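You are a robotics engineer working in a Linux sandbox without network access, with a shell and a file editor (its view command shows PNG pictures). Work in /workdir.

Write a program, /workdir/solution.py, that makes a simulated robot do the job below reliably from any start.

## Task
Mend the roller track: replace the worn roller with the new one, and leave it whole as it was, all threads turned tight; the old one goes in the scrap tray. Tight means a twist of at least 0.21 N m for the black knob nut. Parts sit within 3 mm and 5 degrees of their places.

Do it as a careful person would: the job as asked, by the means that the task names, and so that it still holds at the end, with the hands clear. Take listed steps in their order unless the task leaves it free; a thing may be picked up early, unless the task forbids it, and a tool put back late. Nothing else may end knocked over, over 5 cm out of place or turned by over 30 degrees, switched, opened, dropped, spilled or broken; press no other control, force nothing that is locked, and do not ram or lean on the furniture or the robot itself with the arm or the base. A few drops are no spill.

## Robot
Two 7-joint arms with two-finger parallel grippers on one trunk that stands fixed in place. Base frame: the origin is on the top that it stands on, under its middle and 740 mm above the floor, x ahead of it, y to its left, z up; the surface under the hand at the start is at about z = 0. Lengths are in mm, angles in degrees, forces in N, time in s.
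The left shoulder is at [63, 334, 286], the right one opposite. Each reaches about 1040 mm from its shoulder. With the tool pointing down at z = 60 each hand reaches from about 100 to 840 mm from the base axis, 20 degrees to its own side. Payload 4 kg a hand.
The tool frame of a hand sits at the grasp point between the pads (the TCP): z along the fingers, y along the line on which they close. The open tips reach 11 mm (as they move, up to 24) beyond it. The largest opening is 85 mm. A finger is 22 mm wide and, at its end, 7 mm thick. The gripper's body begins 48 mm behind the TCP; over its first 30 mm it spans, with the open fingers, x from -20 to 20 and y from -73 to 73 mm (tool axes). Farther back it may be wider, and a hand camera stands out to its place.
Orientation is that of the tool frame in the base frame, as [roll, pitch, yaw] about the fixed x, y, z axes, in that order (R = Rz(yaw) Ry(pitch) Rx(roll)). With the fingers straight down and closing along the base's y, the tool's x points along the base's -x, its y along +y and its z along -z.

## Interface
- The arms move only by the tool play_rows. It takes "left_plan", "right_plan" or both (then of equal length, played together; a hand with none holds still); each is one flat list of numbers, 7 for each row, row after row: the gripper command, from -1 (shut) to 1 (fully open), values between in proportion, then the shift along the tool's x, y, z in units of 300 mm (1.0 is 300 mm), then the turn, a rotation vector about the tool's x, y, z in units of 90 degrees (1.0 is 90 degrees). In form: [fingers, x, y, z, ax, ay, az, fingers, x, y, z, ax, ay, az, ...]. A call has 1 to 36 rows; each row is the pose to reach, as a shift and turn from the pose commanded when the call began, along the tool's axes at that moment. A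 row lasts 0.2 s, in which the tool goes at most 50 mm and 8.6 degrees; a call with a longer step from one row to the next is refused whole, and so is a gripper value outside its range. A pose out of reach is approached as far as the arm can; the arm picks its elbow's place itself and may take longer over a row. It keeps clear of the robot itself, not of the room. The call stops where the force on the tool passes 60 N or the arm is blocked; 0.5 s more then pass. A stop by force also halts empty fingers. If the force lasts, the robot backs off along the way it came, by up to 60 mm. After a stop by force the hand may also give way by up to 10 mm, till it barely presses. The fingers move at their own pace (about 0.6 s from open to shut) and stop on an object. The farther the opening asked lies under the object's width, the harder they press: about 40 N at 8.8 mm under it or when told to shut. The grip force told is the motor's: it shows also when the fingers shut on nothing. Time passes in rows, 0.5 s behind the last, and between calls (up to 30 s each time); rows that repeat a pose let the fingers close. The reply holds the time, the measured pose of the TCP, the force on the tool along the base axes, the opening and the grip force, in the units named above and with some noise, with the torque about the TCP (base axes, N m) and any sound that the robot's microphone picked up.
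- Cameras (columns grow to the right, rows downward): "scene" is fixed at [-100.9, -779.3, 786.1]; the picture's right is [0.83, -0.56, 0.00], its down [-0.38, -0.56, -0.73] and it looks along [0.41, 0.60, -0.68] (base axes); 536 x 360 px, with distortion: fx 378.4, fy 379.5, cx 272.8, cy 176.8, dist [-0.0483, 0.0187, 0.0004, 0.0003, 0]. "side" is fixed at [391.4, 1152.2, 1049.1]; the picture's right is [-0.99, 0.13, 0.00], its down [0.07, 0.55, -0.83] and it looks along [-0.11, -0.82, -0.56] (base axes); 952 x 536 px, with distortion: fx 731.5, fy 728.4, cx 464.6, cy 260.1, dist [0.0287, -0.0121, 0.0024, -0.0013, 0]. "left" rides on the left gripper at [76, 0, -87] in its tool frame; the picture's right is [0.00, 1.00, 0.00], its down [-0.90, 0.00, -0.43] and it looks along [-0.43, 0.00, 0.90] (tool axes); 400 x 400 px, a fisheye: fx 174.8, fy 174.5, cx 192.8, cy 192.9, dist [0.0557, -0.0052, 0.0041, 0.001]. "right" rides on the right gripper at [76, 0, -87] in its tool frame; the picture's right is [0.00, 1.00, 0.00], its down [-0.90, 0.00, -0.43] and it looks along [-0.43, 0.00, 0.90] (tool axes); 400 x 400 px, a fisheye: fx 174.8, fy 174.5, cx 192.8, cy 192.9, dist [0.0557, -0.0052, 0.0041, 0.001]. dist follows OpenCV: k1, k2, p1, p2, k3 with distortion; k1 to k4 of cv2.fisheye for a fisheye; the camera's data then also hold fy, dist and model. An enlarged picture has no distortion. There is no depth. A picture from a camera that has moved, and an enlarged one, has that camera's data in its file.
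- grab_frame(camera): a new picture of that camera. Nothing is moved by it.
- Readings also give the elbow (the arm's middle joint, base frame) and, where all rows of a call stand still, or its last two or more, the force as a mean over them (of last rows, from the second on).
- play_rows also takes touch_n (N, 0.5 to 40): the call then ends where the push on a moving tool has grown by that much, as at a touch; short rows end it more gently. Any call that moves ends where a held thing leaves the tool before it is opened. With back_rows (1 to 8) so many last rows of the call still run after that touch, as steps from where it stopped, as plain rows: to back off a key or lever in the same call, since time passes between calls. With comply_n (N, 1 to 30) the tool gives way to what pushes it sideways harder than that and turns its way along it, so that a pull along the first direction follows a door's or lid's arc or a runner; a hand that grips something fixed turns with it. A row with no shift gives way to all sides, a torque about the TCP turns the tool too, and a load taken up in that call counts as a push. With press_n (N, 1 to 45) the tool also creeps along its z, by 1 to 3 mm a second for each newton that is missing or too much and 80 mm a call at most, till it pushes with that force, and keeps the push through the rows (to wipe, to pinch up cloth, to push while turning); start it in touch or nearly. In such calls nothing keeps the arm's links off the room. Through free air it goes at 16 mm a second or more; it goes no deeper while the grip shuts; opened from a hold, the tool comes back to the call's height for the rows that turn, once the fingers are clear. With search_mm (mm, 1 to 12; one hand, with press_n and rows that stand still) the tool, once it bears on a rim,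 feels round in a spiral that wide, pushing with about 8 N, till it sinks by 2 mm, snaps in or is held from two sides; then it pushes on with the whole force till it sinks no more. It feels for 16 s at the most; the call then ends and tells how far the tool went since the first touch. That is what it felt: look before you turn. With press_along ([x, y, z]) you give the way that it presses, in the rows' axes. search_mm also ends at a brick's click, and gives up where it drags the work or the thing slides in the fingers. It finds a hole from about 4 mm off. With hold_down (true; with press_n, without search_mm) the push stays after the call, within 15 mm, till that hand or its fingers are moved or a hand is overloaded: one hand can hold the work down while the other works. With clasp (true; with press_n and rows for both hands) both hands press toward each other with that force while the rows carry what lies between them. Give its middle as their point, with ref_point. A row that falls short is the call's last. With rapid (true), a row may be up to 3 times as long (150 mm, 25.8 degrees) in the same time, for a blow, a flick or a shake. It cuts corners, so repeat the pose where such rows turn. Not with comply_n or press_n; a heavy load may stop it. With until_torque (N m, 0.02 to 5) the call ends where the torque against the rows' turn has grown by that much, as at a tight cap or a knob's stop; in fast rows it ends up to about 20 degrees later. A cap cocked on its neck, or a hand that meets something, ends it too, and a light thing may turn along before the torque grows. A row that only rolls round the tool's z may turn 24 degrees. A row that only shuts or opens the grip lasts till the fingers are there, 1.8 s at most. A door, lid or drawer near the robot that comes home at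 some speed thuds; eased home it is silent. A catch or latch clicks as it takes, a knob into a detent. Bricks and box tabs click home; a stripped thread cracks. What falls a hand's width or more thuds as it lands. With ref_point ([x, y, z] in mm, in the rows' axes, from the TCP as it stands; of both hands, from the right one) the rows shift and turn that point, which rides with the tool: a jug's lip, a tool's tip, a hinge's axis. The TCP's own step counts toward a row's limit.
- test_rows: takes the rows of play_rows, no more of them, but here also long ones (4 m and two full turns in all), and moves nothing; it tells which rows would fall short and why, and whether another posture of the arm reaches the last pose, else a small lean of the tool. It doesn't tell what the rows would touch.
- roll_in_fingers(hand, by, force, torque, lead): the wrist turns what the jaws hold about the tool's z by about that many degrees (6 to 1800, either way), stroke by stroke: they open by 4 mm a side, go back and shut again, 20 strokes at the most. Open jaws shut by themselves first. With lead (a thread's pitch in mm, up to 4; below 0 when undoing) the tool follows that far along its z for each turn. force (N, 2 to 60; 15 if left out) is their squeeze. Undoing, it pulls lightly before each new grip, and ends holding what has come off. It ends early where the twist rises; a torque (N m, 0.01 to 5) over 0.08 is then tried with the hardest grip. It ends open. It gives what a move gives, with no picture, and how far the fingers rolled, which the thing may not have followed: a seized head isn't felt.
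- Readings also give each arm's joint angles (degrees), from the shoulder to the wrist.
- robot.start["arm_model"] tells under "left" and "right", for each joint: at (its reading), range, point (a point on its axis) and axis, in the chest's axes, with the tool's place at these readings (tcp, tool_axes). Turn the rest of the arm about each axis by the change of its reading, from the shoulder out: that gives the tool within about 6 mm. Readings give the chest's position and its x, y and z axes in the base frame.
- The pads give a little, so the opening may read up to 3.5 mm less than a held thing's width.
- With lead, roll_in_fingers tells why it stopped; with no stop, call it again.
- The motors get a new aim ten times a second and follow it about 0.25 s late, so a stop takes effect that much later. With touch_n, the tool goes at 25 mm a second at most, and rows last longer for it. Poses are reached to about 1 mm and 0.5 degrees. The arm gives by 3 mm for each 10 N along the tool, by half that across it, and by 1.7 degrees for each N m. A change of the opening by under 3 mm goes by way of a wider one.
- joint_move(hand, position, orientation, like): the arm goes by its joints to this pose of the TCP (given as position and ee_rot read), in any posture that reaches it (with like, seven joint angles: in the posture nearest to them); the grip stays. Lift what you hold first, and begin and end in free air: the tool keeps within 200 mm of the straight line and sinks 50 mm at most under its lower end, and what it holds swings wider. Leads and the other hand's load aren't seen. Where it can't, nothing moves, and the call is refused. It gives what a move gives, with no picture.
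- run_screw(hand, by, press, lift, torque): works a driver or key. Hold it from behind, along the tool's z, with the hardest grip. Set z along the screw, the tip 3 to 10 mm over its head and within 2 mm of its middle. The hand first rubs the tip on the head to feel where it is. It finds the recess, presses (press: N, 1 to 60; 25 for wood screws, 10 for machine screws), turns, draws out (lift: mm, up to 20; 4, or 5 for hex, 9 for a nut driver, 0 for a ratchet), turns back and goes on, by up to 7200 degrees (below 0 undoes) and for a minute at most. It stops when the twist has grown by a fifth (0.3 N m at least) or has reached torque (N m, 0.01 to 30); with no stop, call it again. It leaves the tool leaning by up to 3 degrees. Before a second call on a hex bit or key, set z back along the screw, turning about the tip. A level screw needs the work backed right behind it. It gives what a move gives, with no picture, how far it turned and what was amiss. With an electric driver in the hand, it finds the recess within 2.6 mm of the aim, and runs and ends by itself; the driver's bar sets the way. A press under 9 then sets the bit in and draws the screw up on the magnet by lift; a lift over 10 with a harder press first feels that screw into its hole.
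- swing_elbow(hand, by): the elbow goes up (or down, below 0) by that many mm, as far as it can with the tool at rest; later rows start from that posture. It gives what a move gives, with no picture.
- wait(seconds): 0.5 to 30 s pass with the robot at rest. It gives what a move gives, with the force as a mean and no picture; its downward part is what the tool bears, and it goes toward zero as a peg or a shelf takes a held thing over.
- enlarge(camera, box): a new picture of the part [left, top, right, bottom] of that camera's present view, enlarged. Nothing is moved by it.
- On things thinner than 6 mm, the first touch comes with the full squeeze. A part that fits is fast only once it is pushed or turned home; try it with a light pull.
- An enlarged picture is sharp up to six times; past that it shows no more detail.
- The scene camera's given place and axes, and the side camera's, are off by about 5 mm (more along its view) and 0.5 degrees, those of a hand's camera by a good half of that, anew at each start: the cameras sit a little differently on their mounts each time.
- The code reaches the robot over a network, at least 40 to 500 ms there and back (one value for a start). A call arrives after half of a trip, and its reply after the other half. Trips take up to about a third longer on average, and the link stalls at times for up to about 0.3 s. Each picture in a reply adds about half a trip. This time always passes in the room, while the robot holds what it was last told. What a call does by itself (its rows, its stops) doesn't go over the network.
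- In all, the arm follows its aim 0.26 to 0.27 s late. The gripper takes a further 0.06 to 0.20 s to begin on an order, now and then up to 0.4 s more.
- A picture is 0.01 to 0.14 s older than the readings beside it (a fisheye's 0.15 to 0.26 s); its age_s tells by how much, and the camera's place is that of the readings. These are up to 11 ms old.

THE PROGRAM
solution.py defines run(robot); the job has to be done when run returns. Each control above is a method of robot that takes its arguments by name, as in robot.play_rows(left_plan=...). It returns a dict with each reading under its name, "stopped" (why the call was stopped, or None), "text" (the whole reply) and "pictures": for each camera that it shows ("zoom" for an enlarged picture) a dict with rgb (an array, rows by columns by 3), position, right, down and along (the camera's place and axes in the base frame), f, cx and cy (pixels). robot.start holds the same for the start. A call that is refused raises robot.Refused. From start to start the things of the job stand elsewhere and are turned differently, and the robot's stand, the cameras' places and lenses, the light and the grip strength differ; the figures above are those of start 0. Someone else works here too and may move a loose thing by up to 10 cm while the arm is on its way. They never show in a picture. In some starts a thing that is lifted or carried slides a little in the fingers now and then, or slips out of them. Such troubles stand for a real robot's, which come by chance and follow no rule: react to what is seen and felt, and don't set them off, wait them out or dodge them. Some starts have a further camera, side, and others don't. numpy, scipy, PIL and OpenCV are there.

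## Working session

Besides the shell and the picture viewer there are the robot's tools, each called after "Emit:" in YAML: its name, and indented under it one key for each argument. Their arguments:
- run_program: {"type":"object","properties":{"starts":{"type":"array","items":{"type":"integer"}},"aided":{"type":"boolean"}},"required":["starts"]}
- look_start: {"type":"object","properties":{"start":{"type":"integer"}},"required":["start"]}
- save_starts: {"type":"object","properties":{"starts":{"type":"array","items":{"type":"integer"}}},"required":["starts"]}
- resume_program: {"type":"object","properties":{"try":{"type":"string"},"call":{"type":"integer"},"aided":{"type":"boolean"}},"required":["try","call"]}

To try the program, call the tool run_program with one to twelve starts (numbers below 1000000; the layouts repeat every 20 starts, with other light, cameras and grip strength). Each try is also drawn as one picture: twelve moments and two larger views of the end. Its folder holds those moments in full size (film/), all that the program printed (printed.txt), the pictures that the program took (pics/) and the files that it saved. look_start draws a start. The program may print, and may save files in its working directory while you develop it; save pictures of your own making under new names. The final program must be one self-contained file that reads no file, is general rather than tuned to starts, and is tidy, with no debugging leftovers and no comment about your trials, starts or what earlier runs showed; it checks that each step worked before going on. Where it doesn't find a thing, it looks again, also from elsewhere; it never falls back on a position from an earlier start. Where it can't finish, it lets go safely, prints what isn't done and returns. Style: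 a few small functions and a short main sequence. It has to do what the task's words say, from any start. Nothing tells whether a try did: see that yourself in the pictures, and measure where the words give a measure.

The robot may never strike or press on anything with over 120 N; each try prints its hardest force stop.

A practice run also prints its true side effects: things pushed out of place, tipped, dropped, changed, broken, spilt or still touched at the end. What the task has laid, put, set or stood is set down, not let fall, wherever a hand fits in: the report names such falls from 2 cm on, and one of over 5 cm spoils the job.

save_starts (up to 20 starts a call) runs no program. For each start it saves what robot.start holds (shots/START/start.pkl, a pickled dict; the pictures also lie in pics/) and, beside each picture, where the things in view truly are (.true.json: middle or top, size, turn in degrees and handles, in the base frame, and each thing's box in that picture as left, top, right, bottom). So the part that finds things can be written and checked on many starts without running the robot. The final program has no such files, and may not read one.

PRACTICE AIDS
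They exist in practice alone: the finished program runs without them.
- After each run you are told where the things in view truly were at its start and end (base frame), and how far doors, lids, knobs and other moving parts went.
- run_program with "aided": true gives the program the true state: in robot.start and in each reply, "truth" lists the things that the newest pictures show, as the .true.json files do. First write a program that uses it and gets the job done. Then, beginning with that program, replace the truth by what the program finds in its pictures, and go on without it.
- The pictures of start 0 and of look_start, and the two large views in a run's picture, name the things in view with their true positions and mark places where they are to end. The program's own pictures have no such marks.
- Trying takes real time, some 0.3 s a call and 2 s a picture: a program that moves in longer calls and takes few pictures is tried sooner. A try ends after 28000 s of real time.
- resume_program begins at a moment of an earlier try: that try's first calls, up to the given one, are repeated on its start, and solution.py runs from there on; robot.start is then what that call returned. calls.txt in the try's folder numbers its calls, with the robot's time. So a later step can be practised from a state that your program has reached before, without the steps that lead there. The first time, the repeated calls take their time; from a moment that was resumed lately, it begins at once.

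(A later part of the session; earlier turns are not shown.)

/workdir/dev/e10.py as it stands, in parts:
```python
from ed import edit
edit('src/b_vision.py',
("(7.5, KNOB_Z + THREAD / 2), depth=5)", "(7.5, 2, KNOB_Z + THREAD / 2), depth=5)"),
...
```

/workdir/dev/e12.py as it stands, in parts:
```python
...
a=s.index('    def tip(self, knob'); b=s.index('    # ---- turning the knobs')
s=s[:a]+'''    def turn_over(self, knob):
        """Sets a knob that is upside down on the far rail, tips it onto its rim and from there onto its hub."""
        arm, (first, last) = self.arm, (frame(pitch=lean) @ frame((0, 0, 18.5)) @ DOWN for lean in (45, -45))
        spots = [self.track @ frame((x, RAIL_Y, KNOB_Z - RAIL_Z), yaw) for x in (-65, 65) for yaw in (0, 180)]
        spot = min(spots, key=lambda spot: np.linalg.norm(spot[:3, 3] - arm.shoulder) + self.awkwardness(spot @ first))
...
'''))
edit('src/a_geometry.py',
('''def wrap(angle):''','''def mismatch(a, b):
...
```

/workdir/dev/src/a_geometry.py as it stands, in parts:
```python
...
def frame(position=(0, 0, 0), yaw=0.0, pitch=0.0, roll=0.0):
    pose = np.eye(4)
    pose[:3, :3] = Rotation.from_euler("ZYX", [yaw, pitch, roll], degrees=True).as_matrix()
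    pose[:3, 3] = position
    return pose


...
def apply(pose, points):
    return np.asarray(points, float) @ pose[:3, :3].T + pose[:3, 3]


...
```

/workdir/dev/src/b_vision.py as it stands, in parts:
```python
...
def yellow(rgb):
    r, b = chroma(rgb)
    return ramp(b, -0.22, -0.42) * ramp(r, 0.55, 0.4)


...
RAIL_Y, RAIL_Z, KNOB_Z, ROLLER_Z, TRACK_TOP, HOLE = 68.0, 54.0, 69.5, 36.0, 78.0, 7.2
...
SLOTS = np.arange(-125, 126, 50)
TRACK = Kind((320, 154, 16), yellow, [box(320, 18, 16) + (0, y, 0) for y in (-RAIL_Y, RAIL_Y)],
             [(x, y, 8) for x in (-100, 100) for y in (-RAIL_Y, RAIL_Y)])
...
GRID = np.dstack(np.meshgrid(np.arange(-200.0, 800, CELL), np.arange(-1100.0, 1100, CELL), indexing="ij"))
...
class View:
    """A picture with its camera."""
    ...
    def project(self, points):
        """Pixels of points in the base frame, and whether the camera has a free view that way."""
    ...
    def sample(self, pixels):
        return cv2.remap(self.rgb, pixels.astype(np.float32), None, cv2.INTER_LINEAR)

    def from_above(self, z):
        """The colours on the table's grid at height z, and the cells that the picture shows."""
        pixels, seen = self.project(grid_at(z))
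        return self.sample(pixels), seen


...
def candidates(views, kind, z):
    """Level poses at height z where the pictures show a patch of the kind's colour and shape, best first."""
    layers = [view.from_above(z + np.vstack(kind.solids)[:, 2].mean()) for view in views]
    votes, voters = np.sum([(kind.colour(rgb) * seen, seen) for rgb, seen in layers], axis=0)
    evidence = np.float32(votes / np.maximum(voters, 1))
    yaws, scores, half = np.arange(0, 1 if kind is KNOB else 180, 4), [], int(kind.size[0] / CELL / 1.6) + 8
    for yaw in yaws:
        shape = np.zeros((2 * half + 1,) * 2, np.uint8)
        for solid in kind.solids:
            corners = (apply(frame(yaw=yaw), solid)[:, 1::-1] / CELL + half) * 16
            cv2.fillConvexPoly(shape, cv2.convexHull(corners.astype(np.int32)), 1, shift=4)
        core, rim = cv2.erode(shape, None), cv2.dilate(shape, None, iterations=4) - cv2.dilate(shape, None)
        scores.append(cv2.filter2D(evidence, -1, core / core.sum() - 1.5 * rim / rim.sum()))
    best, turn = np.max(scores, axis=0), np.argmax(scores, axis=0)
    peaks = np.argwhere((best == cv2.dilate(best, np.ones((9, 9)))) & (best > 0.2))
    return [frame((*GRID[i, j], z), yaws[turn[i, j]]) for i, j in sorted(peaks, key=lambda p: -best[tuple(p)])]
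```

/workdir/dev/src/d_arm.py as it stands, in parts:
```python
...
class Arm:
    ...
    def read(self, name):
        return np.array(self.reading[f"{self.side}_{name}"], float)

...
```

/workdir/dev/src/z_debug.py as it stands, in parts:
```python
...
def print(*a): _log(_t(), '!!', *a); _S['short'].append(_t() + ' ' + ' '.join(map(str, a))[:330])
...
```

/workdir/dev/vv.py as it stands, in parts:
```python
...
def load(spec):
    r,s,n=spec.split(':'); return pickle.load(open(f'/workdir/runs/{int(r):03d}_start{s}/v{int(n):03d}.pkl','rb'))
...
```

```bash
cd /workdir/dev; cat src/z_debug.py src/y_drop.py; cat vv.py; ls ../runs/034_start607; cat ../runs/034_start607/log.txt | cut -c1-220 | head -80
```

```text
# ======================= DEV ONLY =======================
import pickle, functools, traceback, builtins
np.set_printoptions(precision=1, suppress=True, linewidth=200)
_S = dict(n=0, arm=None, truth=None, quiet=0, log=[], short=[])
def _log(*a): _S['log'].append(' '.join(map(str, a)))
def print(*a): _log(_t(), '!!', *a); _S['short'].append(_t() + ' ' + ' '.join(map(str, a))[:330])
def _pp(p): return 'None' if p is None else str(np.r_[p[:3, 3], Rotation.from_matrix(p[:3, :3]).as_euler('ZYX', degrees=True)])
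def _t(): return '%6.1f' % (_S['arm'].reading['time_s'] if _S['arm'] else 0)
def _look(self):
    r = self.robot.grab_frame(camera=self.side); _S['truth'] = r.get('truth'); _S['n'] += 1
    pickle.dump(dict(pic=r['pictures'][self.side], truth=r.get('truth'), corr=self.correction, tool=self.pose, gap=self.read('finger_gap')), open('v%03d.pkl' % _S['n'], 'wb'))
    return View(r['pictures'][self.side], self.correction, self.read('finger_gap'))
Arm.look = _look
_follow = Arm.follow
def _f(self, poses, openings=None, **o):
    _S['arm'] = self
    ok = _follow(self, poses, openings, **o); r = self.reading; n = self.side
    snd = [l for l in r['text'].split('\n') if 'sound' in l or 'hear' in l or 'short' in l or 'reach' in l]
    if o or not ok or snd:
        _log(_t(), '   f', len(poses), list(o), self.coordinates(self.pose), 'lag', (poses[-1] - self.pose)[:3, 3], 'F', r[n + '_contact_force'], 'Tz', r[n + '_ft_torque'][2], 'gap', r[n + '_finger_gap'], r.get(n + '_grasp_force'),
             'J', np.round(r[n + '_joint angles']).astype(int), (r['stopped'] or '')[:130], snd or '')
    return ok
Arm.follow = _f
_names = {id(RAIL): 'guide rail', id(KNOB): 'black knob nut', id(ROLLER): 'roller', id(WORN): 'worn roller', id(TRAY): 'scrap tray'}
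def _true(kind, pose):
    T = [t for t in _S['truth'] or [] if t['name'] == _names.get(id(kind)) and 'centre' in t]
    t = min(T, key=lambda t: np.linalg.norm(t['centre'] - pose[:3, 3])) if T and pose is not None else None
    return t and ('TRUE', t['centre'], t['yaw'], t['tilt'])
_fit = fit
def fit(views, kind, pose, spread, mount_spread=(0,) * 6):
    out = _fit(views, kind, pose, spread, mount_spread)
    if not _S['quiet'] or (_S['quiet'] == 1):
        _log(_t(), '  fit v%03d' % _S['n'], _names.get(id(kind), 'track'), 'guess', _pp(pose), '->', _pp(out[0]), 'sup %.2f' % out[2], _true(kind, out[0]), vector_of(out[1]).round(2).tolist() if any(mount_spread) else '')
    if _S['quiet']: _S['quiet'] += 1
    return out
_locate = Room.locate
def _lc(self, kind, last, *a):
    _S['quiet'] = 1
    try: out = _locate(self, kind, last, *a)
    finally: k, _S['quiet'] = _S['quiet'] - 1, 0
    _log(_t(), '  locate', _names[id(kind)], k, 'fits ->', _pp(out), _true(kind, out))
    return out
Room.locate = _lc
def _trace(cls, name, show=None):
    f = getattr(cls, name)
    @functools.wraps(f)
    def g(self, *a, **k):
        label = a[0].name if a and isinstance(a[0], Part) else ''
        if show is None: _log(_t(), '>', name, label, k or '')
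        out = f(self, *a, **k)
        if show: _log(_t(), ' ', name, label, show(self, a, out))
        return out
    setattr(cls, name, g)
for _n in ('take_off', 'scrap', 'put_in', 'screw_on', 'survey', 'recover', 'turn_over', 'roll_over'): _trace(Bench, _n)
_trace(Bench, 'choose', lambda s, a, o: 'pick %s place %s target %s' % (s.arm.coordinates(o[0] @ o[1]), s.arm.coordinates(o[2] @ o[1]), _pp(o[2])))
_trace(Bench, 'take_hold', lambda s, a, o: o)
_trace(Bench, 'run_down', lambda s, a, o: (o, round(a[0].turns)))
_trace(Bench, 'lower', lambda s, a, o: o)
_trace(Bench, 'deliver', lambda s, a, o: 'sunk %.1f' % o)
_trace(Bench, 'search_gaps', lambda s, a, o: _pp(o))
def _where(robot, kind):
    return [(t['centre'], t['yaw'], t['tilt']) for t in robot.grab_frame(camera='scene').get('truth') or [] if t['name'] == _names[id(kind)] and 'centre' in t]
_trace(Arm, 'twist', lambda s, a, o: '%.2f' % o)
_trace(Arm, 'take_posture', lambda s, a, o: (s.side, o, s.coordinates(a[0]), s.read('joint angles').round()))
_reaches = Arm.reaches
def _r(self, *legs):
    ok = _reaches(self, *legs)
    if not ok:
        q = [pose for leg in legs for pose in leg[::-(len(leg) * len(legs) // 36 + 1)][::-1]]
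        _log('     unreachable', self.coordinates(legs[0][-1]), self.coordinates(q[-1]), len(q), self.robot.test_rows(**self.plan(q, [self.opening] * 36))['text'][:260].replace('\n', ' '))
    return ok
Arm.reaches = _r
_run = run
def run(robot):
    try: _run(robot)
    except Exception: _log(traceback.format_exc()); _S['short'].append(traceback.format_exc()[-400:])
    open('log.txt', 'w').write('\n'.join(_S['log']) + '\n')
    builtins.print('\n'.join(_S['short'][-16:]), '\nEND', _t(), 'searches', sum('search_mm' in l for l in _S['log']))

# ======================= DEV ONLY: let parts go in mid-carry, to practise finding them again =======================
_D = dict(rng=None, done=set(), p=0.5, kinds=('knob', 'roller'))
_carry = Bench.carry
def _c(self, target):
    arm, part = self.arm, self.held
    if _D['rng'] is None:
        _D['rng'] = np.random.default_rng(int(abs(np.sum(arm.robot.start['right_position'])) * 10 + np.sum(arm.robot.start['pictures']['scene']['rgb'])) + SEED)
    key = (part.name, part.home is not None and distance(target, part.home) < 10)
    first = key not in _D['done']; _D['done'].add(key)
    if not first or _D['rng'].random() > _D['p'] or (_D['kinds'] and not any(k in part.name for k in _D['kinds'])):
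        return _carry(self, target)
    goal = above(target, self.hold)
    poses = self.route(arm.aim, goal, balls(part.kind, self.hold)) or arm.arch(arm.aim, goal, 0)
    k = int(_D['rng'].integers(0, len(poses)))
    poses = poses[:k + 1] + [poses[k]] * 4
    op = [SHUT] * (k + 1) + [part.kind.size[1] + 9] * 2 + [SHUT] * 2
    _log(_t(), '## DROP', part.name, 'row', k, 'at', _pp(poses[k] @ inverse(self.hold)))
    arm.follow(poses, op); arm.fingers(SHUT)
    T = [t for t in arm.robot.grab_frame(camera='scene').get('truth') or [] if t['name'] == _names[id(part.kind)] and 'centre' in t]
    at = (poses[k] @ inverse(self.hold))[:3, 3]
    _log(_t(), '## LANDED', [(t['centre'], t['yaw'], t['tilt']) for t in sorted(T, key=lambda t: np.linalg.norm((t['centre'] - at)[:2]))[:2]])
    _S['short'].append(_t() + ' DROP ' + part.name)
    raise Unfinished('dropped')
Bench.carry = _c
SEED = 1
# vv.py out ncols run:start:n ...   -> montage of pickled views with truth overlay
import sys,pickle,numpy as np,cv2
sys.path.insert(0,'/workdir/dev')
ns={}
for f in ('a_geometry','b_vision'): exec(open(f'/workdir/dev/src/{f}.py').read(),ns)
globals().update(ns)
def load(spec):
    r,s,n=spec.split(':'); return pickle.load(open(f'/workdir/runs/{int(r):03d}_start{s}/v{int(n):03d}.pkl','rb'))
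if __name__=='__main__':
    out,nc=sys.argv[1],int(sys.argv[2]); ims=[]
    for spec in sys.argv[3:]:
        d=load(spec); im=cv2.resize(d['pic']['rgb'][...,::-1].copy(),None,fx=1.5,fy=1.5,interpolation=cv2.INTER_CUBIC)
        cv2.putText(im,spec,(5,20),0,0.6,(0,255,255),1); ims.append(im)
    while len(ims)%nc: ims.append(ims[0]*0)
    cv2.imwrite(out,np.vstack([np.hstack(ims[i:i+nc]) for i in range(0,len(ims),nc)]))
calls.txt
film
film.png
log.txt
pics
printed.txt
solution.py
v001.pkl
v002.pkl
v003.pkl
v004.pkl
v005.pkl
v006.pkl
v007.pkl
v008.pkl
v009.pkl
v010.pkl
v011.pkl
v012.pkl
  11.2   take_posture  ('right', True, array([ 160., -680.,  400.,  -75.,    0.,   -0.]), array([-70.,   7.,   4.,  82.,  -0.,  91.,  -0.]))
  11.2   take_posture  ('left', True, array([369. , 668.5, 380. ,  47.6,   0. ,  -0. ]), array([-38.,  20.,  15.,  69.,  -5.,  92.,   5.]))
  11.2   take_posture  ('left', True, array([369. , 668.5, 320. ,  47.6,   0. ,  -0. ]), array([-38.,  21.,  15.,  79.,  -5.,  81.,   5.]))
  37.8   fit v004 track guess [312. 696.  54. -92.   0.   0.] -> [302.9 684.7  53.9 -89.7   0.    0. ] sup 0.15 None [2.68, 13.71, -17.79, -0.66, -0.21, -0.16]
  44.3   take_posture  ('left', True, array([297. , 696.5, 320. ,  57.1,  -0. ,  -0. ]), array([-51.,  18.,   8.,  83.,  -2.,  80.,   2.]))
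  61.6   fit v008 track guess [436. 760.  54. -88.   0.   0.] -> [433.4 758.4  54.  -89.6   0.    0. ] sup 0.08 None [-2.28, 1.18, -2.5, -0.13, -0.13, -0.2]
  66.8   take_posture  ('left', True, array([421. , 759.5, 320. ,  50. ,   0. ,  -0. ]), array([-41.,  36.,  20.,  54., -12.,  91.,   7.]))
  83.2   fit v012 track guess [320. 724.  54. -88.   0.   0.] -> [302.3 735.5  53.9 -90.3   0.    0. ] sup 0.14 None [4.77, 12.81, -16.35, -1.0, -0.42, -0.01]
  83.2 !! Stopped, as the rails and the worn roller could not be made out. Not done: the whole job.
```

```bash
cd /workdir/dev; ls ../runs/034_start607/pics | head; cat ../runs/034_start607/printed.txt | head -20; python3 vv.py /tmp/a.png 4 34:607:1 34:607:2 34:607:4 34:607:5
```

```text
000_left.json
000_left.png
000_right.json
000_right.png
000_scene.json
000_scene.png
000_side.json
000_side.png
007_left.json
007_left.png
  83.2 Stopped, as the rails and the worn roller could not be made out. Not done: the whole job. 
END   83.2 searches 0
```

Emit:
save_starts:
  starts: [607]

```text
shots/607: start.pkl, pics/000_scene.true.json, pics/000_right.true.json, pics/000_left.true.json, pics/000_side.true.json
```

View /tmp/a.png

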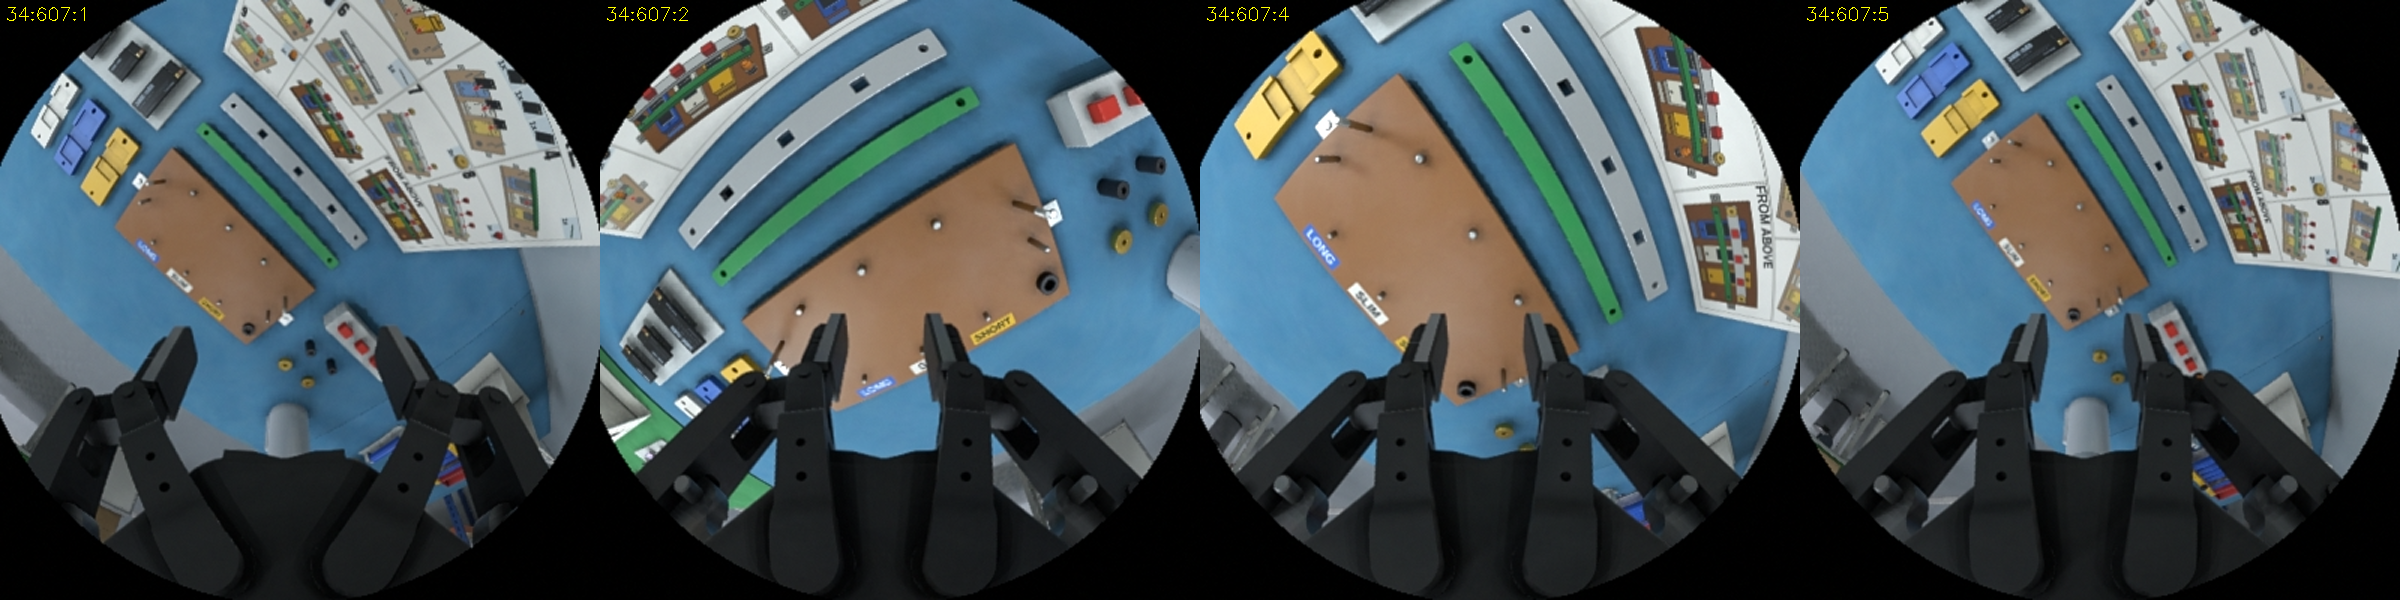

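```bash
cd /workdir/dev; python3 - <<'E'
import cv2,numpy as np
ims=[cv2.imread(f'/workdir/runs/034_start607/pics/000_{n}.png') for n in ('scene','side','left','right')]
H=536
ims=[cv2.resize(i,(int(i.shape[1]*H/i.shape[0]),H)) for i in ims]
top=np.hstack(ims[:2]); bot=np.hstack(ims[2:]); bot=np.hstack([bot,np.zeros((H,top.shape[1]-bot.shape[1],3),np.uint8)])
cv2.imwrite('/tmp/b.png',np.vstack([top,bot]))
E
ls ../shots | tr '\n' ' '
```

```text
0 1 10 11 12 13 14 15 16 17 18 19 2 3 4 5 6 607 7 8 9 
```

View /tmp/b.png

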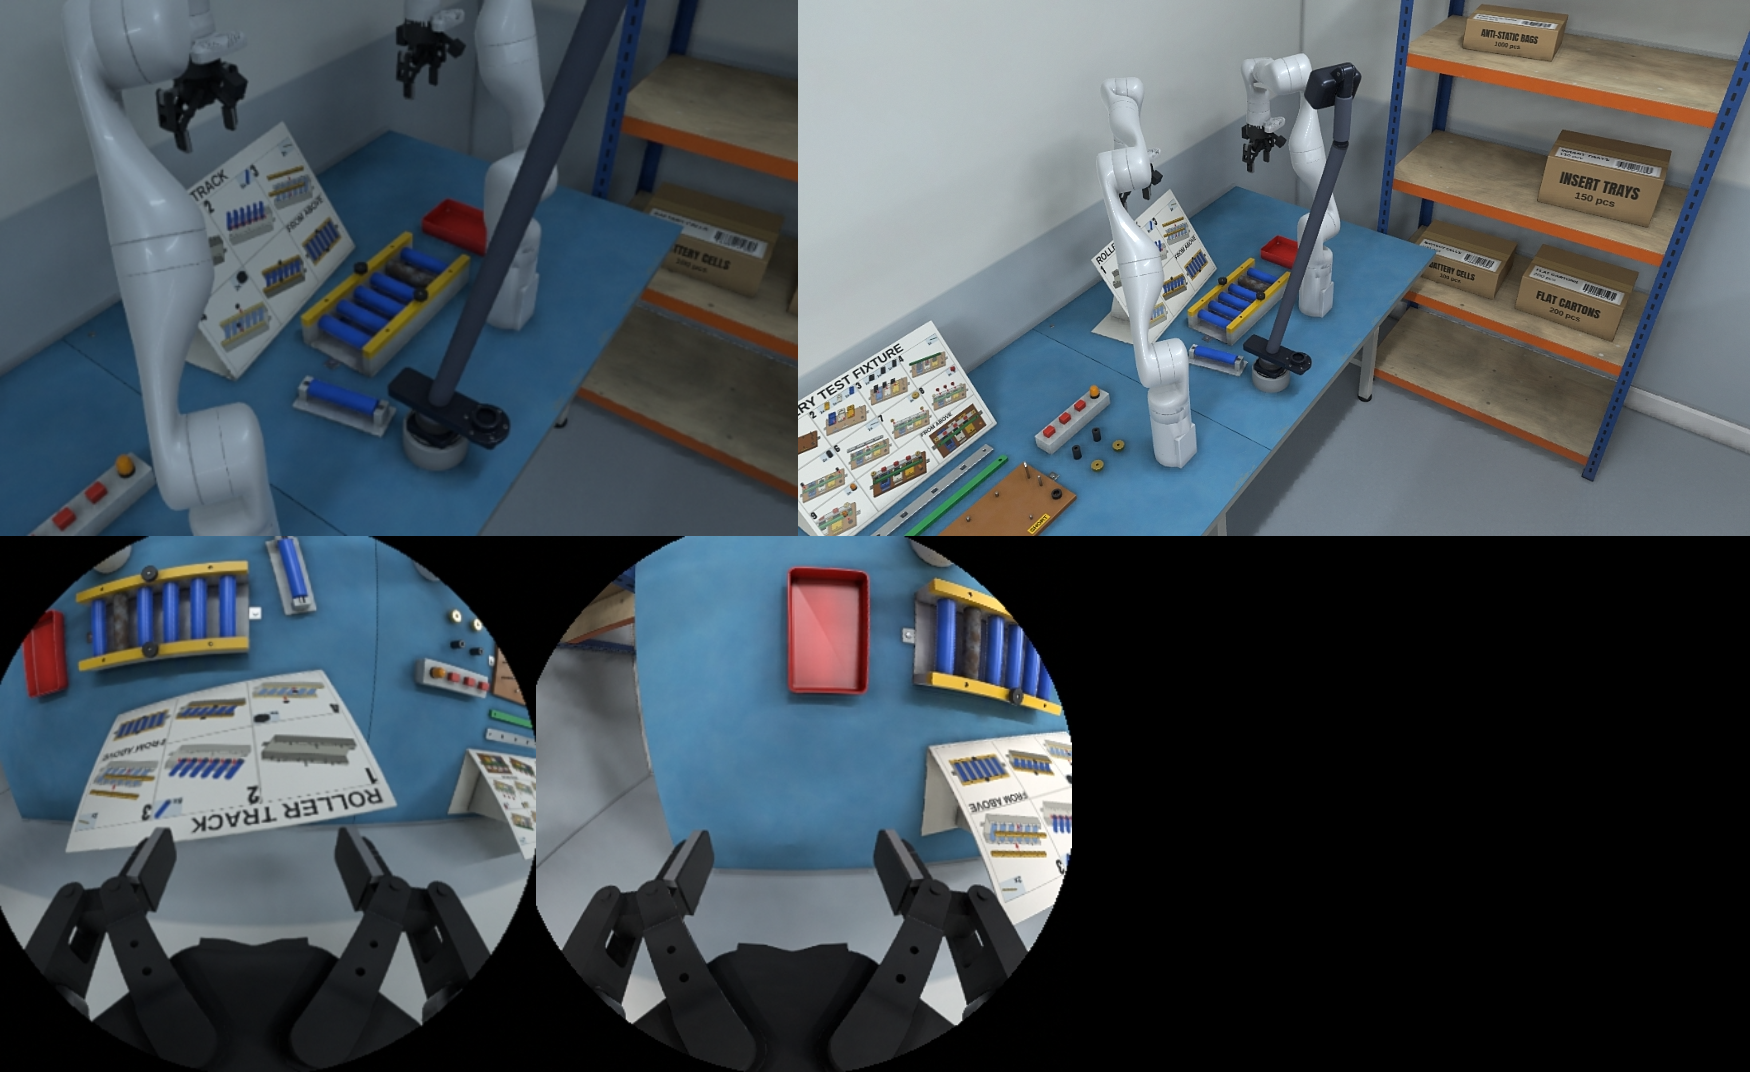

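Emit:
save_starts:
  starts: [1000,1001,1002,1003,1004,1005,1006,1007,1008,1009,1010,1011,1012,1013,1014,1015,1016,1017,1018,1019]

```text
shots/1000: start.pkl, pics/000_scene.true.json, pics/000_right.true.json, pics/000_left.true.json, pics/000_side.true.json
shots/1001: start.pkl, pics/000_scene.true.json, pics/000_right.true.json, pics/000_left.true.json, pics/000_side.true.json
shots/1002: start.pkl, pics/000_scene.true.json, pics/000_right.true.json, pics/000_left.true.json, pics/000_side.true.json
shots/1003: start.pkl, pics/000_scene.true.json, pics/000_right.true.json, pics/000_left.true.json, pics/000_side.true.json
shots/1004: start.pkl, pics/000_scene.true.json, pics/000_right.true.json, pics/000_left.true.json, pics/000_side.true.json
shots/1005: start.pkl, pics/000_scene.true.json, pics/000_right.true.json, pics/000_left.true.json, pics/000_side.true.json
shots/1006: start.pkl, pics/000_scene.true.json, pics/000_right.true.json, pics/000_left.true.json, pics/000_side.true.json
shots/1007: start.pkl, pics/000_scene.true.json, pics/000_right.true.json, pics/000_left.true.json, pics/000_side.true.json
shots/1008: start.pkl, pics/000_scene.true.json, pics/000_right.true.json, pics/000_left.true.json, pics/000_side.true.json
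shots/1009: start.pkl, pics/000_scene.true.json, pics/000_right.true.json, pics/000_left.true.json, pics/000_side.true.json
shots/1010: start.pkl, pics/000_scene.true.json, pics/000_right.true.json, pics/000_left.true.json, pics/000_side.true.json
shots/1011: start.pkl, pics/000_scene.true.json, pics/000_right.true.json, pics/000_left.true.json, pics/000_side.true.json
shots/1012: start.pkl, pics/000_scene.true.json, pics/000_right.true.json, pics/000_left.true.json, pics/000_side.true.json
shots/1013: start.pkl, pics/000_scene.true.json, pics/000_right.true.json, pics/000_left.true.json, pics/000_side.true.json
shots/1014: start.pkl, pics/000_scene.true.json, pics/000_right.true.json, pics/000_left.true.json, pics/000_side.true.json
shots/1015: start.pkl, pics/000_scene.true.json, pics/000_right.true.json, pics/000_left.true.json, pics/000_side.true.json
shots/1016: start.pkl, pics/000_scene.true.json, pics/000_right.true.json, pics/000_left.true.json, pics/000_side.true.json
shots/1017: start.pkl, pics/000_scene.true.json, pics/000_right.true.json, pics/000_left.true.json, pics/000_side.true.json
shots/1018: start.pkl, pics/000_scene.true.json, pics/000_right.true.json, pics/000_left.true.json, pics/000_side.true.json
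shots/1019: start.pkl, pics/000_scene.true.json, pics/000_right.true.json, pics/000_left.true.json, pics/000_side.true.json
```

Emit:
save_starts:
  starts: [1020,1021,1022,1023,1024,1025,1026,1027,1028,1029,1030,1031,1032,1033,1034,1035,1036,1037,1038,1039]

```text
shots/1020: start.pkl, pics/000_scene.true.json, pics/000_right.true.json, pics/000_left.true.json, pics/000_side.true.json
shots/1021: start.pkl, pics/000_scene.true.json, pics/000_right.true.json, pics/000_left.true.json, pics/000_side.true.json
shots/1022: start.pkl, pics/000_scene.true.json, pics/000_right.true.json, pics/000_left.true.json, pics/000_side.true.json
shots/1023: start.pkl, pics/000_scene.true.json, pics/000_right.true.json, pics/000_left.true.json, pics/000_side.true.json
shots/1024: start.pkl, pics/000_scene.true.json, pics/000_right.true.json, pics/000_left.true.json, pics/000_side.true.json
shots/1025: start.pkl, pics/000_scene.true.json, pics/000_right.true.json, pics/000_left.true.json, pics/000_side.true.json
shots/1026: start.pkl, pics/000_scene.true.json, pics/000_right.true.json, pics/000_left.true.json, pics/000_side.true.json
shots/1027: start.pkl, pics/000_scene.true.json, pics/000_right.true.json, pics/000_left.true.json, pics/000_side.true.json
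shots/1028: start.pkl, pics/000_scene.true.json, pics/000_right.true.json, pics/000_left.true.json, pics/000_side.true.json
shots/1029: start.pkl, pics/000_scene.true.json, pics/000_right.true.json, pics/000_left.true.json, pics/000_side.true.json
shots/1030: start.pkl, pics/000_scene.true.json, pics/000_right.true.json, pics/000_left.true.json, pics/000_side.true.json
shots/1031: start.pkl, pics/000_scene.true.json, pics/000_right.true.json, pics/000_left.true.json, pics/000_side.true.json
shots/1032: start.pkl, pics/000_scene.true.json, pics/000_right.true.json, pics/000_left.true.json, pics/000_side.true.json
shots/1033: start.pkl, pics/000_scene.true.json, pics/000_right.true.json, pics/000_left.true.json, pics/000_side.true.json
shots/1034: start.pkl, pics/000_scene.true.json, pics/000_right.true.json, pics/000_left.true.json, pics/000_side.true.json
shots/1035: start.pkl, pics/000_scene.true.json, pics/000_right.true.json, pics/000_left.true.json, pics/000_side.true.json
shots/1036: start.pkl, pics/000_scene.true.json, pics/000_right.true.json, pics/000_left.true.json, pics/000_side.true.json
shots/1037: start.pkl, pics/000_scene.true.json, pics/000_right.true.json, pics/000_left.true.json, pics/000_side.true.json
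shots/1038: start.pkl, pics/000_scene.true.json, pics/000_right.true.json, pics/000_left.true.json, pics/000_side.true.json
shots/1039: start.pkl, pics/000_scene.true.json, pics/000_right.true.json, pics/000_left.true.json, pics/000_side.true.json
```

Emit:
save_starts:
  starts: [1040,1041,1042,1043,1044,1045,1046,1047,1048,1049,1050,1051,1052,1053,1054,1055,1056,1057,1058,1059]

```text
shots/1040: start.pkl, pics/000_scene.true.json, pics/000_right.true.json, pics/000_left.true.json, pics/000_side.true.json
shots/1041: start.pkl, pics/000_scene.true.json, pics/000_right.true.json, pics/000_left.true.json, pics/000_side.true.json
shots/1042: start.pkl, pics/000_scene.true.json, pics/000_right.true.json, pics/000_left.true.json, pics/000_side.true.json
shots/1043: start.pkl, pics/000_scene.true.json, pics/000_right.true.json, pics/000_left.true.json, pics/000_side.true.json
shots/1044: start.pkl, pics/000_scene.true.json, pics/000_right.true.json, pics/000_left.true.json, pics/000_side.true.json
shots/1045: start.pkl, pics/000_scene.true.json, pics/000_right.true.json, pics/000_left.true.json, pics/000_side.true.json
shots/1046: start.pkl, pics/000_scene.true.json, pics/000_right.true.json, pics/000_left.true.json, pics/000_side.true.json
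shots/1047: start.pkl, pics/000_scene.true.json, pics/000_right.true.json, pics/000_left.true.json, pics/000_side.true.json
shots/1048: start.pkl, pics/000_scene.true.json, pics/000_right.true.json, pics/000_left.true.json, pics/000_side.true.json
shots/1049: start.pkl, pics/000_scene.true.json, pics/000_right.true.json, pics/000_left.true.json, pics/000_side.true.json
shots/1050: start.pkl, pics/000_scene.true.json, pics/000_right.true.json, pics/000_left.true.json, pics/000_side.true.json
shots/1051: start.pkl, pics/000_scene.true.json, pics/000_right.true.json, pics/000_left.true.json, pics/000_side.true.json
shots/1052: start.pkl, pics/000_scene.true.json, pics/000_right.true.json, pics/000_left.true.json, pics/000_side.true.json
shots/1053: start.pkl, pics/000_scene.true.json, pics/000_right.true.json, pics/000_left.true.json, pics/000_side.true.json
shots/1054: start.pkl, pics/000_scene.true.json, pics/000_right.true.json, pics/000_left.true.json, pics/000_side.true.json
shots/1055: start.pkl, pics/000_scene.true.json, pics/000_right.true.json, pics/000_left.true.json, pics/000_side.true.json
shots/1056: start.pkl, pics/000_scene.true.json, pics/000_right.true.json, pics/000_left.true.json, pics/000_side.true.json
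shots/1057: start.pkl, pics/000_scene.true.json, pics/000_right.true.json, pics/000_left.true.json, pics/000_side.true.json
shots/1058: start.pkl, pics/000_scene.true.json, pics/000_right.true.json, pics/000_left.true.json, pics/000_side.true.json
shots/1059: start.pkl, pics/000_scene.true.json, pics/000_right.true.json, pics/000_left.true.json, pics/000_side.true.json
```

Emit:
save_starts:
  starts: [1060,1061,1062,1063,1064,1065,1066,1067,1068,1069,1070,1071,1072,1073,1074,1075,1076,1077,1078,1079]

```text
shots/1060: start.pkl, pics/000_scene.true.json, pics/000_right.true.json, pics/000_left.true.json, pics/000_side.true.json
shots/1061: start.pkl, pics/000_scene.true.json, pics/000_right.true.json, pics/000_left.true.json, pics/000_side.true.json
shots/1062: start.pkl, pics/000_scene.true.json, pics/000_right.true.json, pics/000_left.true.json, pics/000_side.true.json
shots/1063: start.pkl, pics/000_scene.true.json, pics/000_right.true.json, pics/000_left.true.json, pics/000_side.true.json
shots/1064: start.pkl, pics/000_scene.true.json, pics/000_right.true.json, pics/000_left.true.json, pics/000_side.true.json
shots/1065: start.pkl, pics/000_scene.true.json, pics/000_right.true.json, pics/000_left.true.json, pics/000_side.true.json
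shots/1066: start.pkl, pics/000_scene.true.json, pics/000_right.true.json, pics/000_left.true.json, pics/000_side.true.json
shots/1067: start.pkl, pics/000_scene.true.json, pics/000_right.true.json, pics/000_left.true.json, pics/000_side.true.json
shots/1068: start.pkl, pics/000_scene.true.json, pics/000_right.true.json, pics/000_left.true.json, pics/000_side.true.json
shots/1069: start.pkl, pics/000_scene.true.json, pics/000_right.true.json, pics/000_left.true.json, pics/000_side.true.json
shots/1070: start.pkl, pics/000_scene.true.json, pics/000_right.true.json, pics/000_left.true.json, pics/000_side.true.json
shots/1071: start.pkl, pics/000_scene.true.json, pics/000_right.true.json, pics/000_left.true.json, pics/000_side.true.json
shots/1072: start.pkl, pics/000_scene.true.json, pics/000_right.true.json, pics/000_left.true.json, pics/000_side.true.json
shots/1073: start.pkl, pics/000_scene.true.json, pics/000_right.true.json, pics/000_left.true.json, pics/000_side.true.json
shots/1074: start.pkl, pics/000_scene.true.json, pics/000_right.true.json, pics/000_left.true.json, pics/000_side.true.json
shots/1075: start.pkl, pics/000_scene.true.json, pics/000_right.true.json, pics/000_left.true.json, pics/000_side.true.json
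shots/1076: start.pkl, pics/000_scene.true.json, pics/000_right.true.json, pics/000_left.true.json, pics/000_side.true.json
shots/1077: start.pkl, pics/000_scene.true.json, pics/000_right.true.json, pics/000_left.true.json, pics/000_side.true.json
shots/1078: start.pkl, pics/000_scene.true.json, pics/000_right.true.json, pics/000_left.true.json, pics/000_side.true.json
shots/1079: start.pkl, pics/000_scene.true.json, pics/000_right.true.json, pics/000_left.true.json, pics/000_side.true.json
```

```bash
cd /workdir/dev; cat ../shots/607/pics/000_scene.true.json | head -c 2500
```

```text
{"time_s": 0.0, "things": [{"name": "roller", "centre": [240.0, -85.0, 36.0], "size": [28.0, 28.0, 141.0], "yaw": -90.0, "tilt": 90, "foot_top_z": [22.0, 50.0], "box": [213, 210, 250, 235]}, {"name": "roller", "centre": [240.0, -135.0, 36.0], "size": [28.0, 28.0, 141.0], "yaw": -90.0, "tilt": 90, "foot_top_z": [22.0, 50.0], "box": [226, 201, 262, 224]}, {"name": "roller", "centre": [240.0, -185.0, 36.0], "size": [28.0, 28.0, 141.0], "yaw": -90.0, "tilt": 90, "foot_top_z": [22.0, 50.0], "box": [238, 191, 273, 213]}, {"name": "roller", "centre": [240.0, -235.0, 36.0], "size": [28.0, 28.0, 141.0], "yaw": -90.0, "tilt": 90, "foot_top_z": [22.0, 50.0], "box": [248, 183, 280, 203]}, {"name": "roller", "centre": [159.0, 27.0, 28.0], "size": [28.0, 28.0, 141.0], "yaw": -77.0, "tilt": 90, "foot_top_z": [12.0, 44.0], "box": [204, 254, 258, 279]}, {"name": "roller", "centre": [240.0, -335.0, 36.0], "size": [28.0, 28.0, 141.0], "yaw": -90.0, "tilt": 90, "foot_top_z": [22.0, 50.0], "box": [269, 166, 303, 185]}, {"name": "guide rail", "centre": [172.0, -210.0, 54.0], "size": [320.0, 18.0, 16.0], "yaw": -90.0, "tilt": 0, "foot_top_z": [46.0, 62.0], "box": [243, 171, 316, 242]}, {"name": "guide rail",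 "centre": [308.0, -210.0, 54.0], "size": [320.0, 18.0, 16.0], "yaw": -90.0, "tilt": 0, "foot_top_z": [46.0, 62.0], "box": [202, 156, 277, 220]}, {"name": "black knob nut", "centre": [172.0, -210.0, 70.0], "size": [28.0, 28.0, 15.0], "yaw": -90.0, "tilt": 0, "foot_top_z": [62.0, 77.0], "box": [277, 194, 288, 203]}, {"name": "black knob nut", "centre": [308.0, -210.0, 70.0], "size": [28.0, 28.0, 15.0], "yaw": -90.0, "tilt": 0, "foot_top_z": [62.0, 77.0], "box": [238, 175, 248, 184]}, {"name": "worn roller", "centre": [240.0, -285.0, 36.0], "size": [28.0, 28.0, 141.0], "yaw": -90.0, "tilt": 90, "foot_top_z": [22.0, 50.0], "box": [259, 173, 293, 194]}, {"name": "scrap tray", "top": [250.0, -510.0, 4.0], "size": [104.0, 174.0], "yaw": -90.0}, {"name": "leaflet", "centre": [476.0, -104.0, 133.0], "size": [420.0, 193.0, 265.0], "yaw": -80.0, "tilt": 0, "foot_top_z": [0.0, 265.0], "box": [124, 81, 238, 256]}, {"name": "scrap tray", "centre": [250.0, -510.0, 18.0], "size": [110.0, 180.0, 35.0], "yaw": -90.0, "tilt": 0, "foot_top_z": [0.0, 35.0], "box": [283, 133, 327, 173]}]}
```

```bash
cd /workdir/dev; cat > ft.py <<'E'
import sys,pickle,json,glob,os,numpy as np,cv2
src=open('src/a_geometry.py').read()+open('src/b_vision.py').read()
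src=src.replace("return [frame((*GRID[i, j], z), yaws[turn[i, j]]) for i, j in sorted","global SC; SC=sorted((best[i,j] for i,j in peaks),reverse=True)\n    return [frame((*GRID[i, j], z), yaws[turn[i, j]]) for i, j in sorted")
exec(src)
def share_of(colour, views, points):
    shares = [colour(view.sample(pixels[None]))[0][seen] for view in views for pixels, seen in [view.project(points)]]
    return np.concatenate([*shares, [0.5]]).mean()
def truth(s):
    R={}
    for f in glob.glob(f'../shots/{s}/pics/*.true.json'):
        for t in json.load(open(f))['things']:
            if t['name']=='guide rail': R[tuple(t['centre'])]=1
    return np.mean(list(R),axis=0) if len(R)==2 else None
for s in sys.argv[1:]:
    st=pickle.load(open(f'../shots/{s}/start.pkl','rb')); views=[View(p) for p in st['pictures'].values()]
    c=candidates(views,TRACK,RAIL_Z+4); T=truth(s); out=[]
    for p,sc in list(zip(c,SC))[:6]:
        pts=np.array([(x,y,ROLLER_Z+10-RAIL_Z-4) for x in SLOTS for y in range(-40,41,10)])
        out.append('%s%.2f/%.2f'%('*' if np.linalg.norm((p[:3,3]-T)[:2])<40 else '',sc,share_of(blue,views,apply(p,pts))))
    print(s,len(views),len(c),' '.join(out))
E
(python3 ft.py 607 $(seq 1000 1039) > /tmp/ft1.txt &  python3 ft.py $(seq 1040 1079) > /tmp/ft2.txt; wait); cat /tmp/ft1.txt /tmp/ft2.txt
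```

```text
607 4 6 0.41/0.01 0.37/0.01 0.35/0.01 0.35/0.01 0.22/0.01 0.22/0.01
1000 4 3 *0.84/0.83 0.42/0.02 0.42/0.00
1001 4 4 *0.77/0.83 0.43/0.00 0.38/0.00 0.22/0.00
1002 4 11 *0.70/0.83 0.37/0.00 0.37/0.01 0.36/0.00 0.35/0.16 0.29/0.01
1003 4 7 *0.51/0.79 0.28/0.01 0.25/0.00 0.23/0.10 0.23/0.40 0.21/0.01
1004 4 5 *0.76/0.79 0.42/0.01 0.37/0.00 0.23/0.02 0.20/0.00
1005 4 7 *0.75/0.85 0.41/0.49 0.38/0.00 0.37/0.00 0.31/0.01 0.21/0.01
1006 4 10 *0.66/0.78 0.43/0.01 0.36/0.16 0.35/0.01 0.34/0.00 0.33/0.22
1007 4 10 *0.72/0.78 0.37/0.50 0.36/0.00 0.36/0.01 0.31/0.07 0.28/0.01
1008 4 11 *0.76/0.81 0.45/0.01 0.42/0.00 0.40/0.00 0.31/0.01 0.30/0.01
1009 4 9 *0.64/0.83 0.36/0.01 0.36/0.01 0.34/0.18 0.34/0.00 0.33/0.19
1010 4 8 *0.84/0.81 0.47/0.53 0.42/0.00 0.41/0.00 0.24/0.01 0.23/0.00
1011 4 9 *0.80/0.81 0.47/0.00 0.41/0.26 0.41/0.33 0.40/0.00 0.26/0.00
1012 4 6 *0.75/0.82 0.38/0.32 0.38/0.00 0.37/0.22 0.37/0.00 0.23/0.01
1013 4 5 *0.51/0.81 0.28/0.00 0.28/0.34 0.25/0.36 0.24/0.00
1014 4 5 *0.67/0.82 0.36/0.35 0.35/0.00 0.34/0.24 0.33/0.00
1015 4 16 *0.72/0.83 0.52/0.01 0.42/0.01 0.42/0.01 0.42/0.01 0.39/0.01
1016 4 9 *0.79/0.82 0.45/0.00 0.44/0.51 0.42/0.12 0.40/0.00 0.24/0.00
1017 4 4 *0.62/0.82 0.42/0.00 0.27/0.00 0.24/0.00
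1018 4 5 *0.73/0.82 0.39/0.25 0.38/0.00 0.38/0.24 0.35/0.00
1019 4 6 *0.46/0.68 0.27/0.33 0.24/0.01 0.22/0.00 0.21/0.18 0.21/0.01
1020 4 7 *0.67/0.78 0.36/0.51 0.36/0.20 0.33/0.00 0.31/0.02 0.23/0.01
1021 4 10 *0.78/0.78 0.42/0.25 0.39/0.00 0.39/0.46 0.38/0.00 0.29/0.00
1022 4 29 *0.77/0.81 0.42/0.31 0.39/0.00 0.38/0.00 0.28/0.01 0.27/0.01
1023 4 11 *0.81/0.83 0.43/0.32 0.41/0.00 0.41/0.16 0.40/0.02 0.24/0.01
1024 4 6 *0.63/0.82 0.38/0.56 0.34/0.00 0.32/0.02 0.30/0.18 0.21/0.00
1025 4 5 *0.50/0.83 0.26/0.00 0.26/0.18 0.25/0.35 0.24/0.00
1026 4 11 *0.77/0.77 0.43/0.45 0.41/0.08 0.39/0.00 0.23/0.01 0.23/0.01
1027 4 7 *0.75/0.82 0.41/0.51 0.40/0.00 0.38/0.05 0.37/0.00 0.22/0.01
1028 4 8 *0.69/0.81 0.36/0.00 0.34/0.00 0.33/0.01 0.29/0.02 0.23/0.01
1029 4 11 *0.82/0.83 0.43/0.30 0.42/0.00 0.42/0.15 0.39/0.04 0.36/0.00
1030 4 10 *0.77/0.83 0.39/0.57 0.39/0.00 0.38/0.00 0.33/0.01 0.26/0.01
1031 4 7 *0.79/0.83 0.44/0.00 0.42/0.55 0.39/0.00 0.38/0.00 0.29/0.01
1032 4 9 *0.86/0.82 0.47/0.51 0.44/0.00 0.43/0.00 0.34/0.01 0.27/0.02
1033 4 6 *0.76/0.83 0.45/0.37 0.39/0.00 0.38/0.14 0.37/0.00 0.23/0.00
1034 4 10 *0.72/0.82 0.39/0.36 0.36/0.22 0.36/0.00 0.36/0.00 0.24/0.01
1035 4 9 *0.79/0.81 0.43/0.25 0.40/0.41 0.40/0.00 0.38/0.02 0.25/0.00
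1036 4 8 *0.88/0.81 0.46/0.50 0.45/0.00 0.45/0.00 0.43/0.05 0.24/0.06
1037 4 8 *0.87/0.82 0.48/0.33 0.45/0.00 0.44/0.00 0.43/0.24 0.25/0.00
1038 4 9 *0.73/0.83 0.39/0.00 0.35/0.00 0.28/0.01 0.26/0.01 0.26/0.01
1039 4 6 *0.72/0.83 0.38/0.45 0.37/0.00 0.36/0.00 0.35/0.09 0.26/0.01
1040 4 6 *0.82/0.83 0.44/0.03 0.41/0.00 0.22/0.03 0.21/0.01 0.21/0.00
1041 4 6 *0.83/0.85 0.43/0.00 0.41/0.00 0.25/0.01 0.22/0.00 0.22/0.00
1042 4 11 *0.81/0.83 0.42/0.26 0.42/0.23 0.41/0.00 0.39/0.00 0.25/0.00
1043 4 7 *0.85/0.80 0.44/0.35 0.44/0.01 0.43/0.00 0.43/0.16 0.23/0.07
1044 4 8 *0.56/0.83 0.31/0.15 0.29/0.01 0.27/0.00 0.27/0.35 0.26/0.01
1045 4 9 *0.85/0.74 0.44/0.31 0.43/0.28 0.43/0.00 0.41/0.00 0.23/0.00
1046 4 12 *0.81/0.83 0.45/0.39 0.42/0.00 0.41/0.17 0.40/0.05 0.32/0.01
1047 4 9 *0.66/0.81 0.36/0.33 0.33/0.01 0.31/0.00 0.25/0.01 0.24/0.01
1048 4 5 *0.66/0.81 0.36/0.56 0.35/0.00 0.33/0.00 0.31/0.06
1049 4 7 *0.84/0.82 0.43/0.00 0.43/0.32 0.41/0.27 0.39/0.06 0.22/0.00
1050 4 7 *0.71/0.81 0.36/0.00 0.35/0.32 0.34/0.00 0.26/0.01 0.21/0.00
1051 4 3 *0.82/0.82 0.48/0.00 0.41/0.00
1052 4 8 *0.69/0.79 0.37/0.16 0.37/0.00 0.35/0.39 0.34/0.01 0.34/0.00
1053 4 6 *0.75/0.84 0.41/0.30 0.38/0.20 0.37/0.00 0.34/0.00 0.21/0.07
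1054 4 4 *0.86/0.82 0.45/0.00 0.44/0.00 0.24/0.05
1055 4 6 *0.60/0.78 0.33/0.30 0.32/0.00 0.28/0.48 0.27/0.02 0.22/0.00
1056 4 11 *0.87/0.80 0.46/0.50 0.45/0.00 0.44/0.00 0.43/0.07 0.28/0.01
1057 4 4 *0.81/0.83 0.45/0.00 0.39/0.00 0.20/0.00
1058 4 10 *0.52/0.63 0.27/0.00 0.26/0.27 0.25/0.00 0.25/0.18 0.24/0.01
1059 4 11 *0.83/0.82 0.45/0.28 0.42/0.00 0.42/0.22 0.41/0.00 0.35/0.01
1060 4 6 *0.80/0.82 0.41/0.02 0.41/0.01 0.22/0.01 0.21/0.01 0.21/0.03
1061 4 5 *0.76/0.85 0.39/0.00 0.39/0.31 0.37/0.29 0.37/0.00
1062 4 7 *0.84/0.81 0.43/0.00 0.41/0.00 0.33/0.01 0.21/0.00 0.21/0.01
1063 4 17 *0.82/0.83 0.44/0.01 0.43/0.00 0.42/0.10 0.41/0.19 0.37/0.01
1064 4 9 *0.75/0.83 0.39/0.00 0.36/0.01 0.36/0.01 0.26/0.01 0.26/0.01
1065 4 5 *0.81/0.82 0.41/0.00 0.40/0.00 0.21/0.01 0.21/0.00
1066 4 3 *0.76/0.82 0.39/0.00 0.36/0.06
1067 4 8 *0.75/0.76 0.40/0.00 0.39/0.33 0.36/0.01 0.32/0.01 0.25/0.01
1068 4 4 *0.80/0.81 0.46/0.00 0.38/0.00 0.22/0.04
1069 4 5 *0.70/0.77 0.38/0.04 0.37/0.30 0.33/0.00 0.22/0.03
1070 4 3 *0.76/0.79 0.38/0.00 0.36/0.00
1071 4 12 *0.78/0.83 0.46/0.00 0.42/0.15 0.41/0.32 0.39/0.00 0.25/0.01
1072 4 8 *0.76/0.81 0.39/0.00 0.39/0.37 0.38/0.00 0.33/0.01 0.31/0.00
1073 4 4 *0.65/0.85 0.37/0.34 0.34/0.00 0.32/0.00
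1074 4 3 *0.82/0.82 0.43/0.00 0.41/0.00
1075 4 9 *0.65/0.83 0.35/0.03 0.33/0.00 0.32/0.33 0.31/0.01 0.27/0.01
1076 4 11 *0.77/0.79 0.50/0.01 0.44/0.00 0.42/0.14 0.38/0.00 0.38/0.11
1077 4 8 *0.74/0.78 0.40/0.53 0.39/0.00 0.36/0.00 0.34/0.01 0.26/0.00
1078 4 7 *0.84/0.78 0.43/0.00 0.43/0.35 0.43/0.17 0.40/0.00 0.23/0.00
1079 4 7 *0.84/0.84 0.43/0.00 0.42/0.00 0.25/0.01 0.23/0.12 0.22/0.01
```

```bash
cd /workdir/dev; cat > ft2.py <<'E'
import sys,pickle,numpy as np,cv2
exec(open('src/a_geometry.py').read()+open('src/b_vision.py').read())
rows=[]
for s in sys.argv[1:]:
    st=pickle.load(open(f'../shots/{s}/start.pkl','rb')); views=[View(p) for p in st['pictures'].values()]
    ims=[];ys=[]
    for v in views:
        rgb,seen=v.from_above(58); sl=np.s_[50:200,130:330]
        ims.append((rgb*seen[...,None])[sl]); ys.append(np.repeat((yellow(rgb)*seen*255)[sl][...,None],3,2))
    rows+= [np.hstack(ims),np.hstack(ys)]
cv2.imwrite('/tmp/a.png',cv2.resize(np.vstack(rows).astype(np.uint8)[...,::-1],None,fx=2,fy=2,interpolation=0))
E
python3 ft2.py 607 1019
```

```text
(no output)
```

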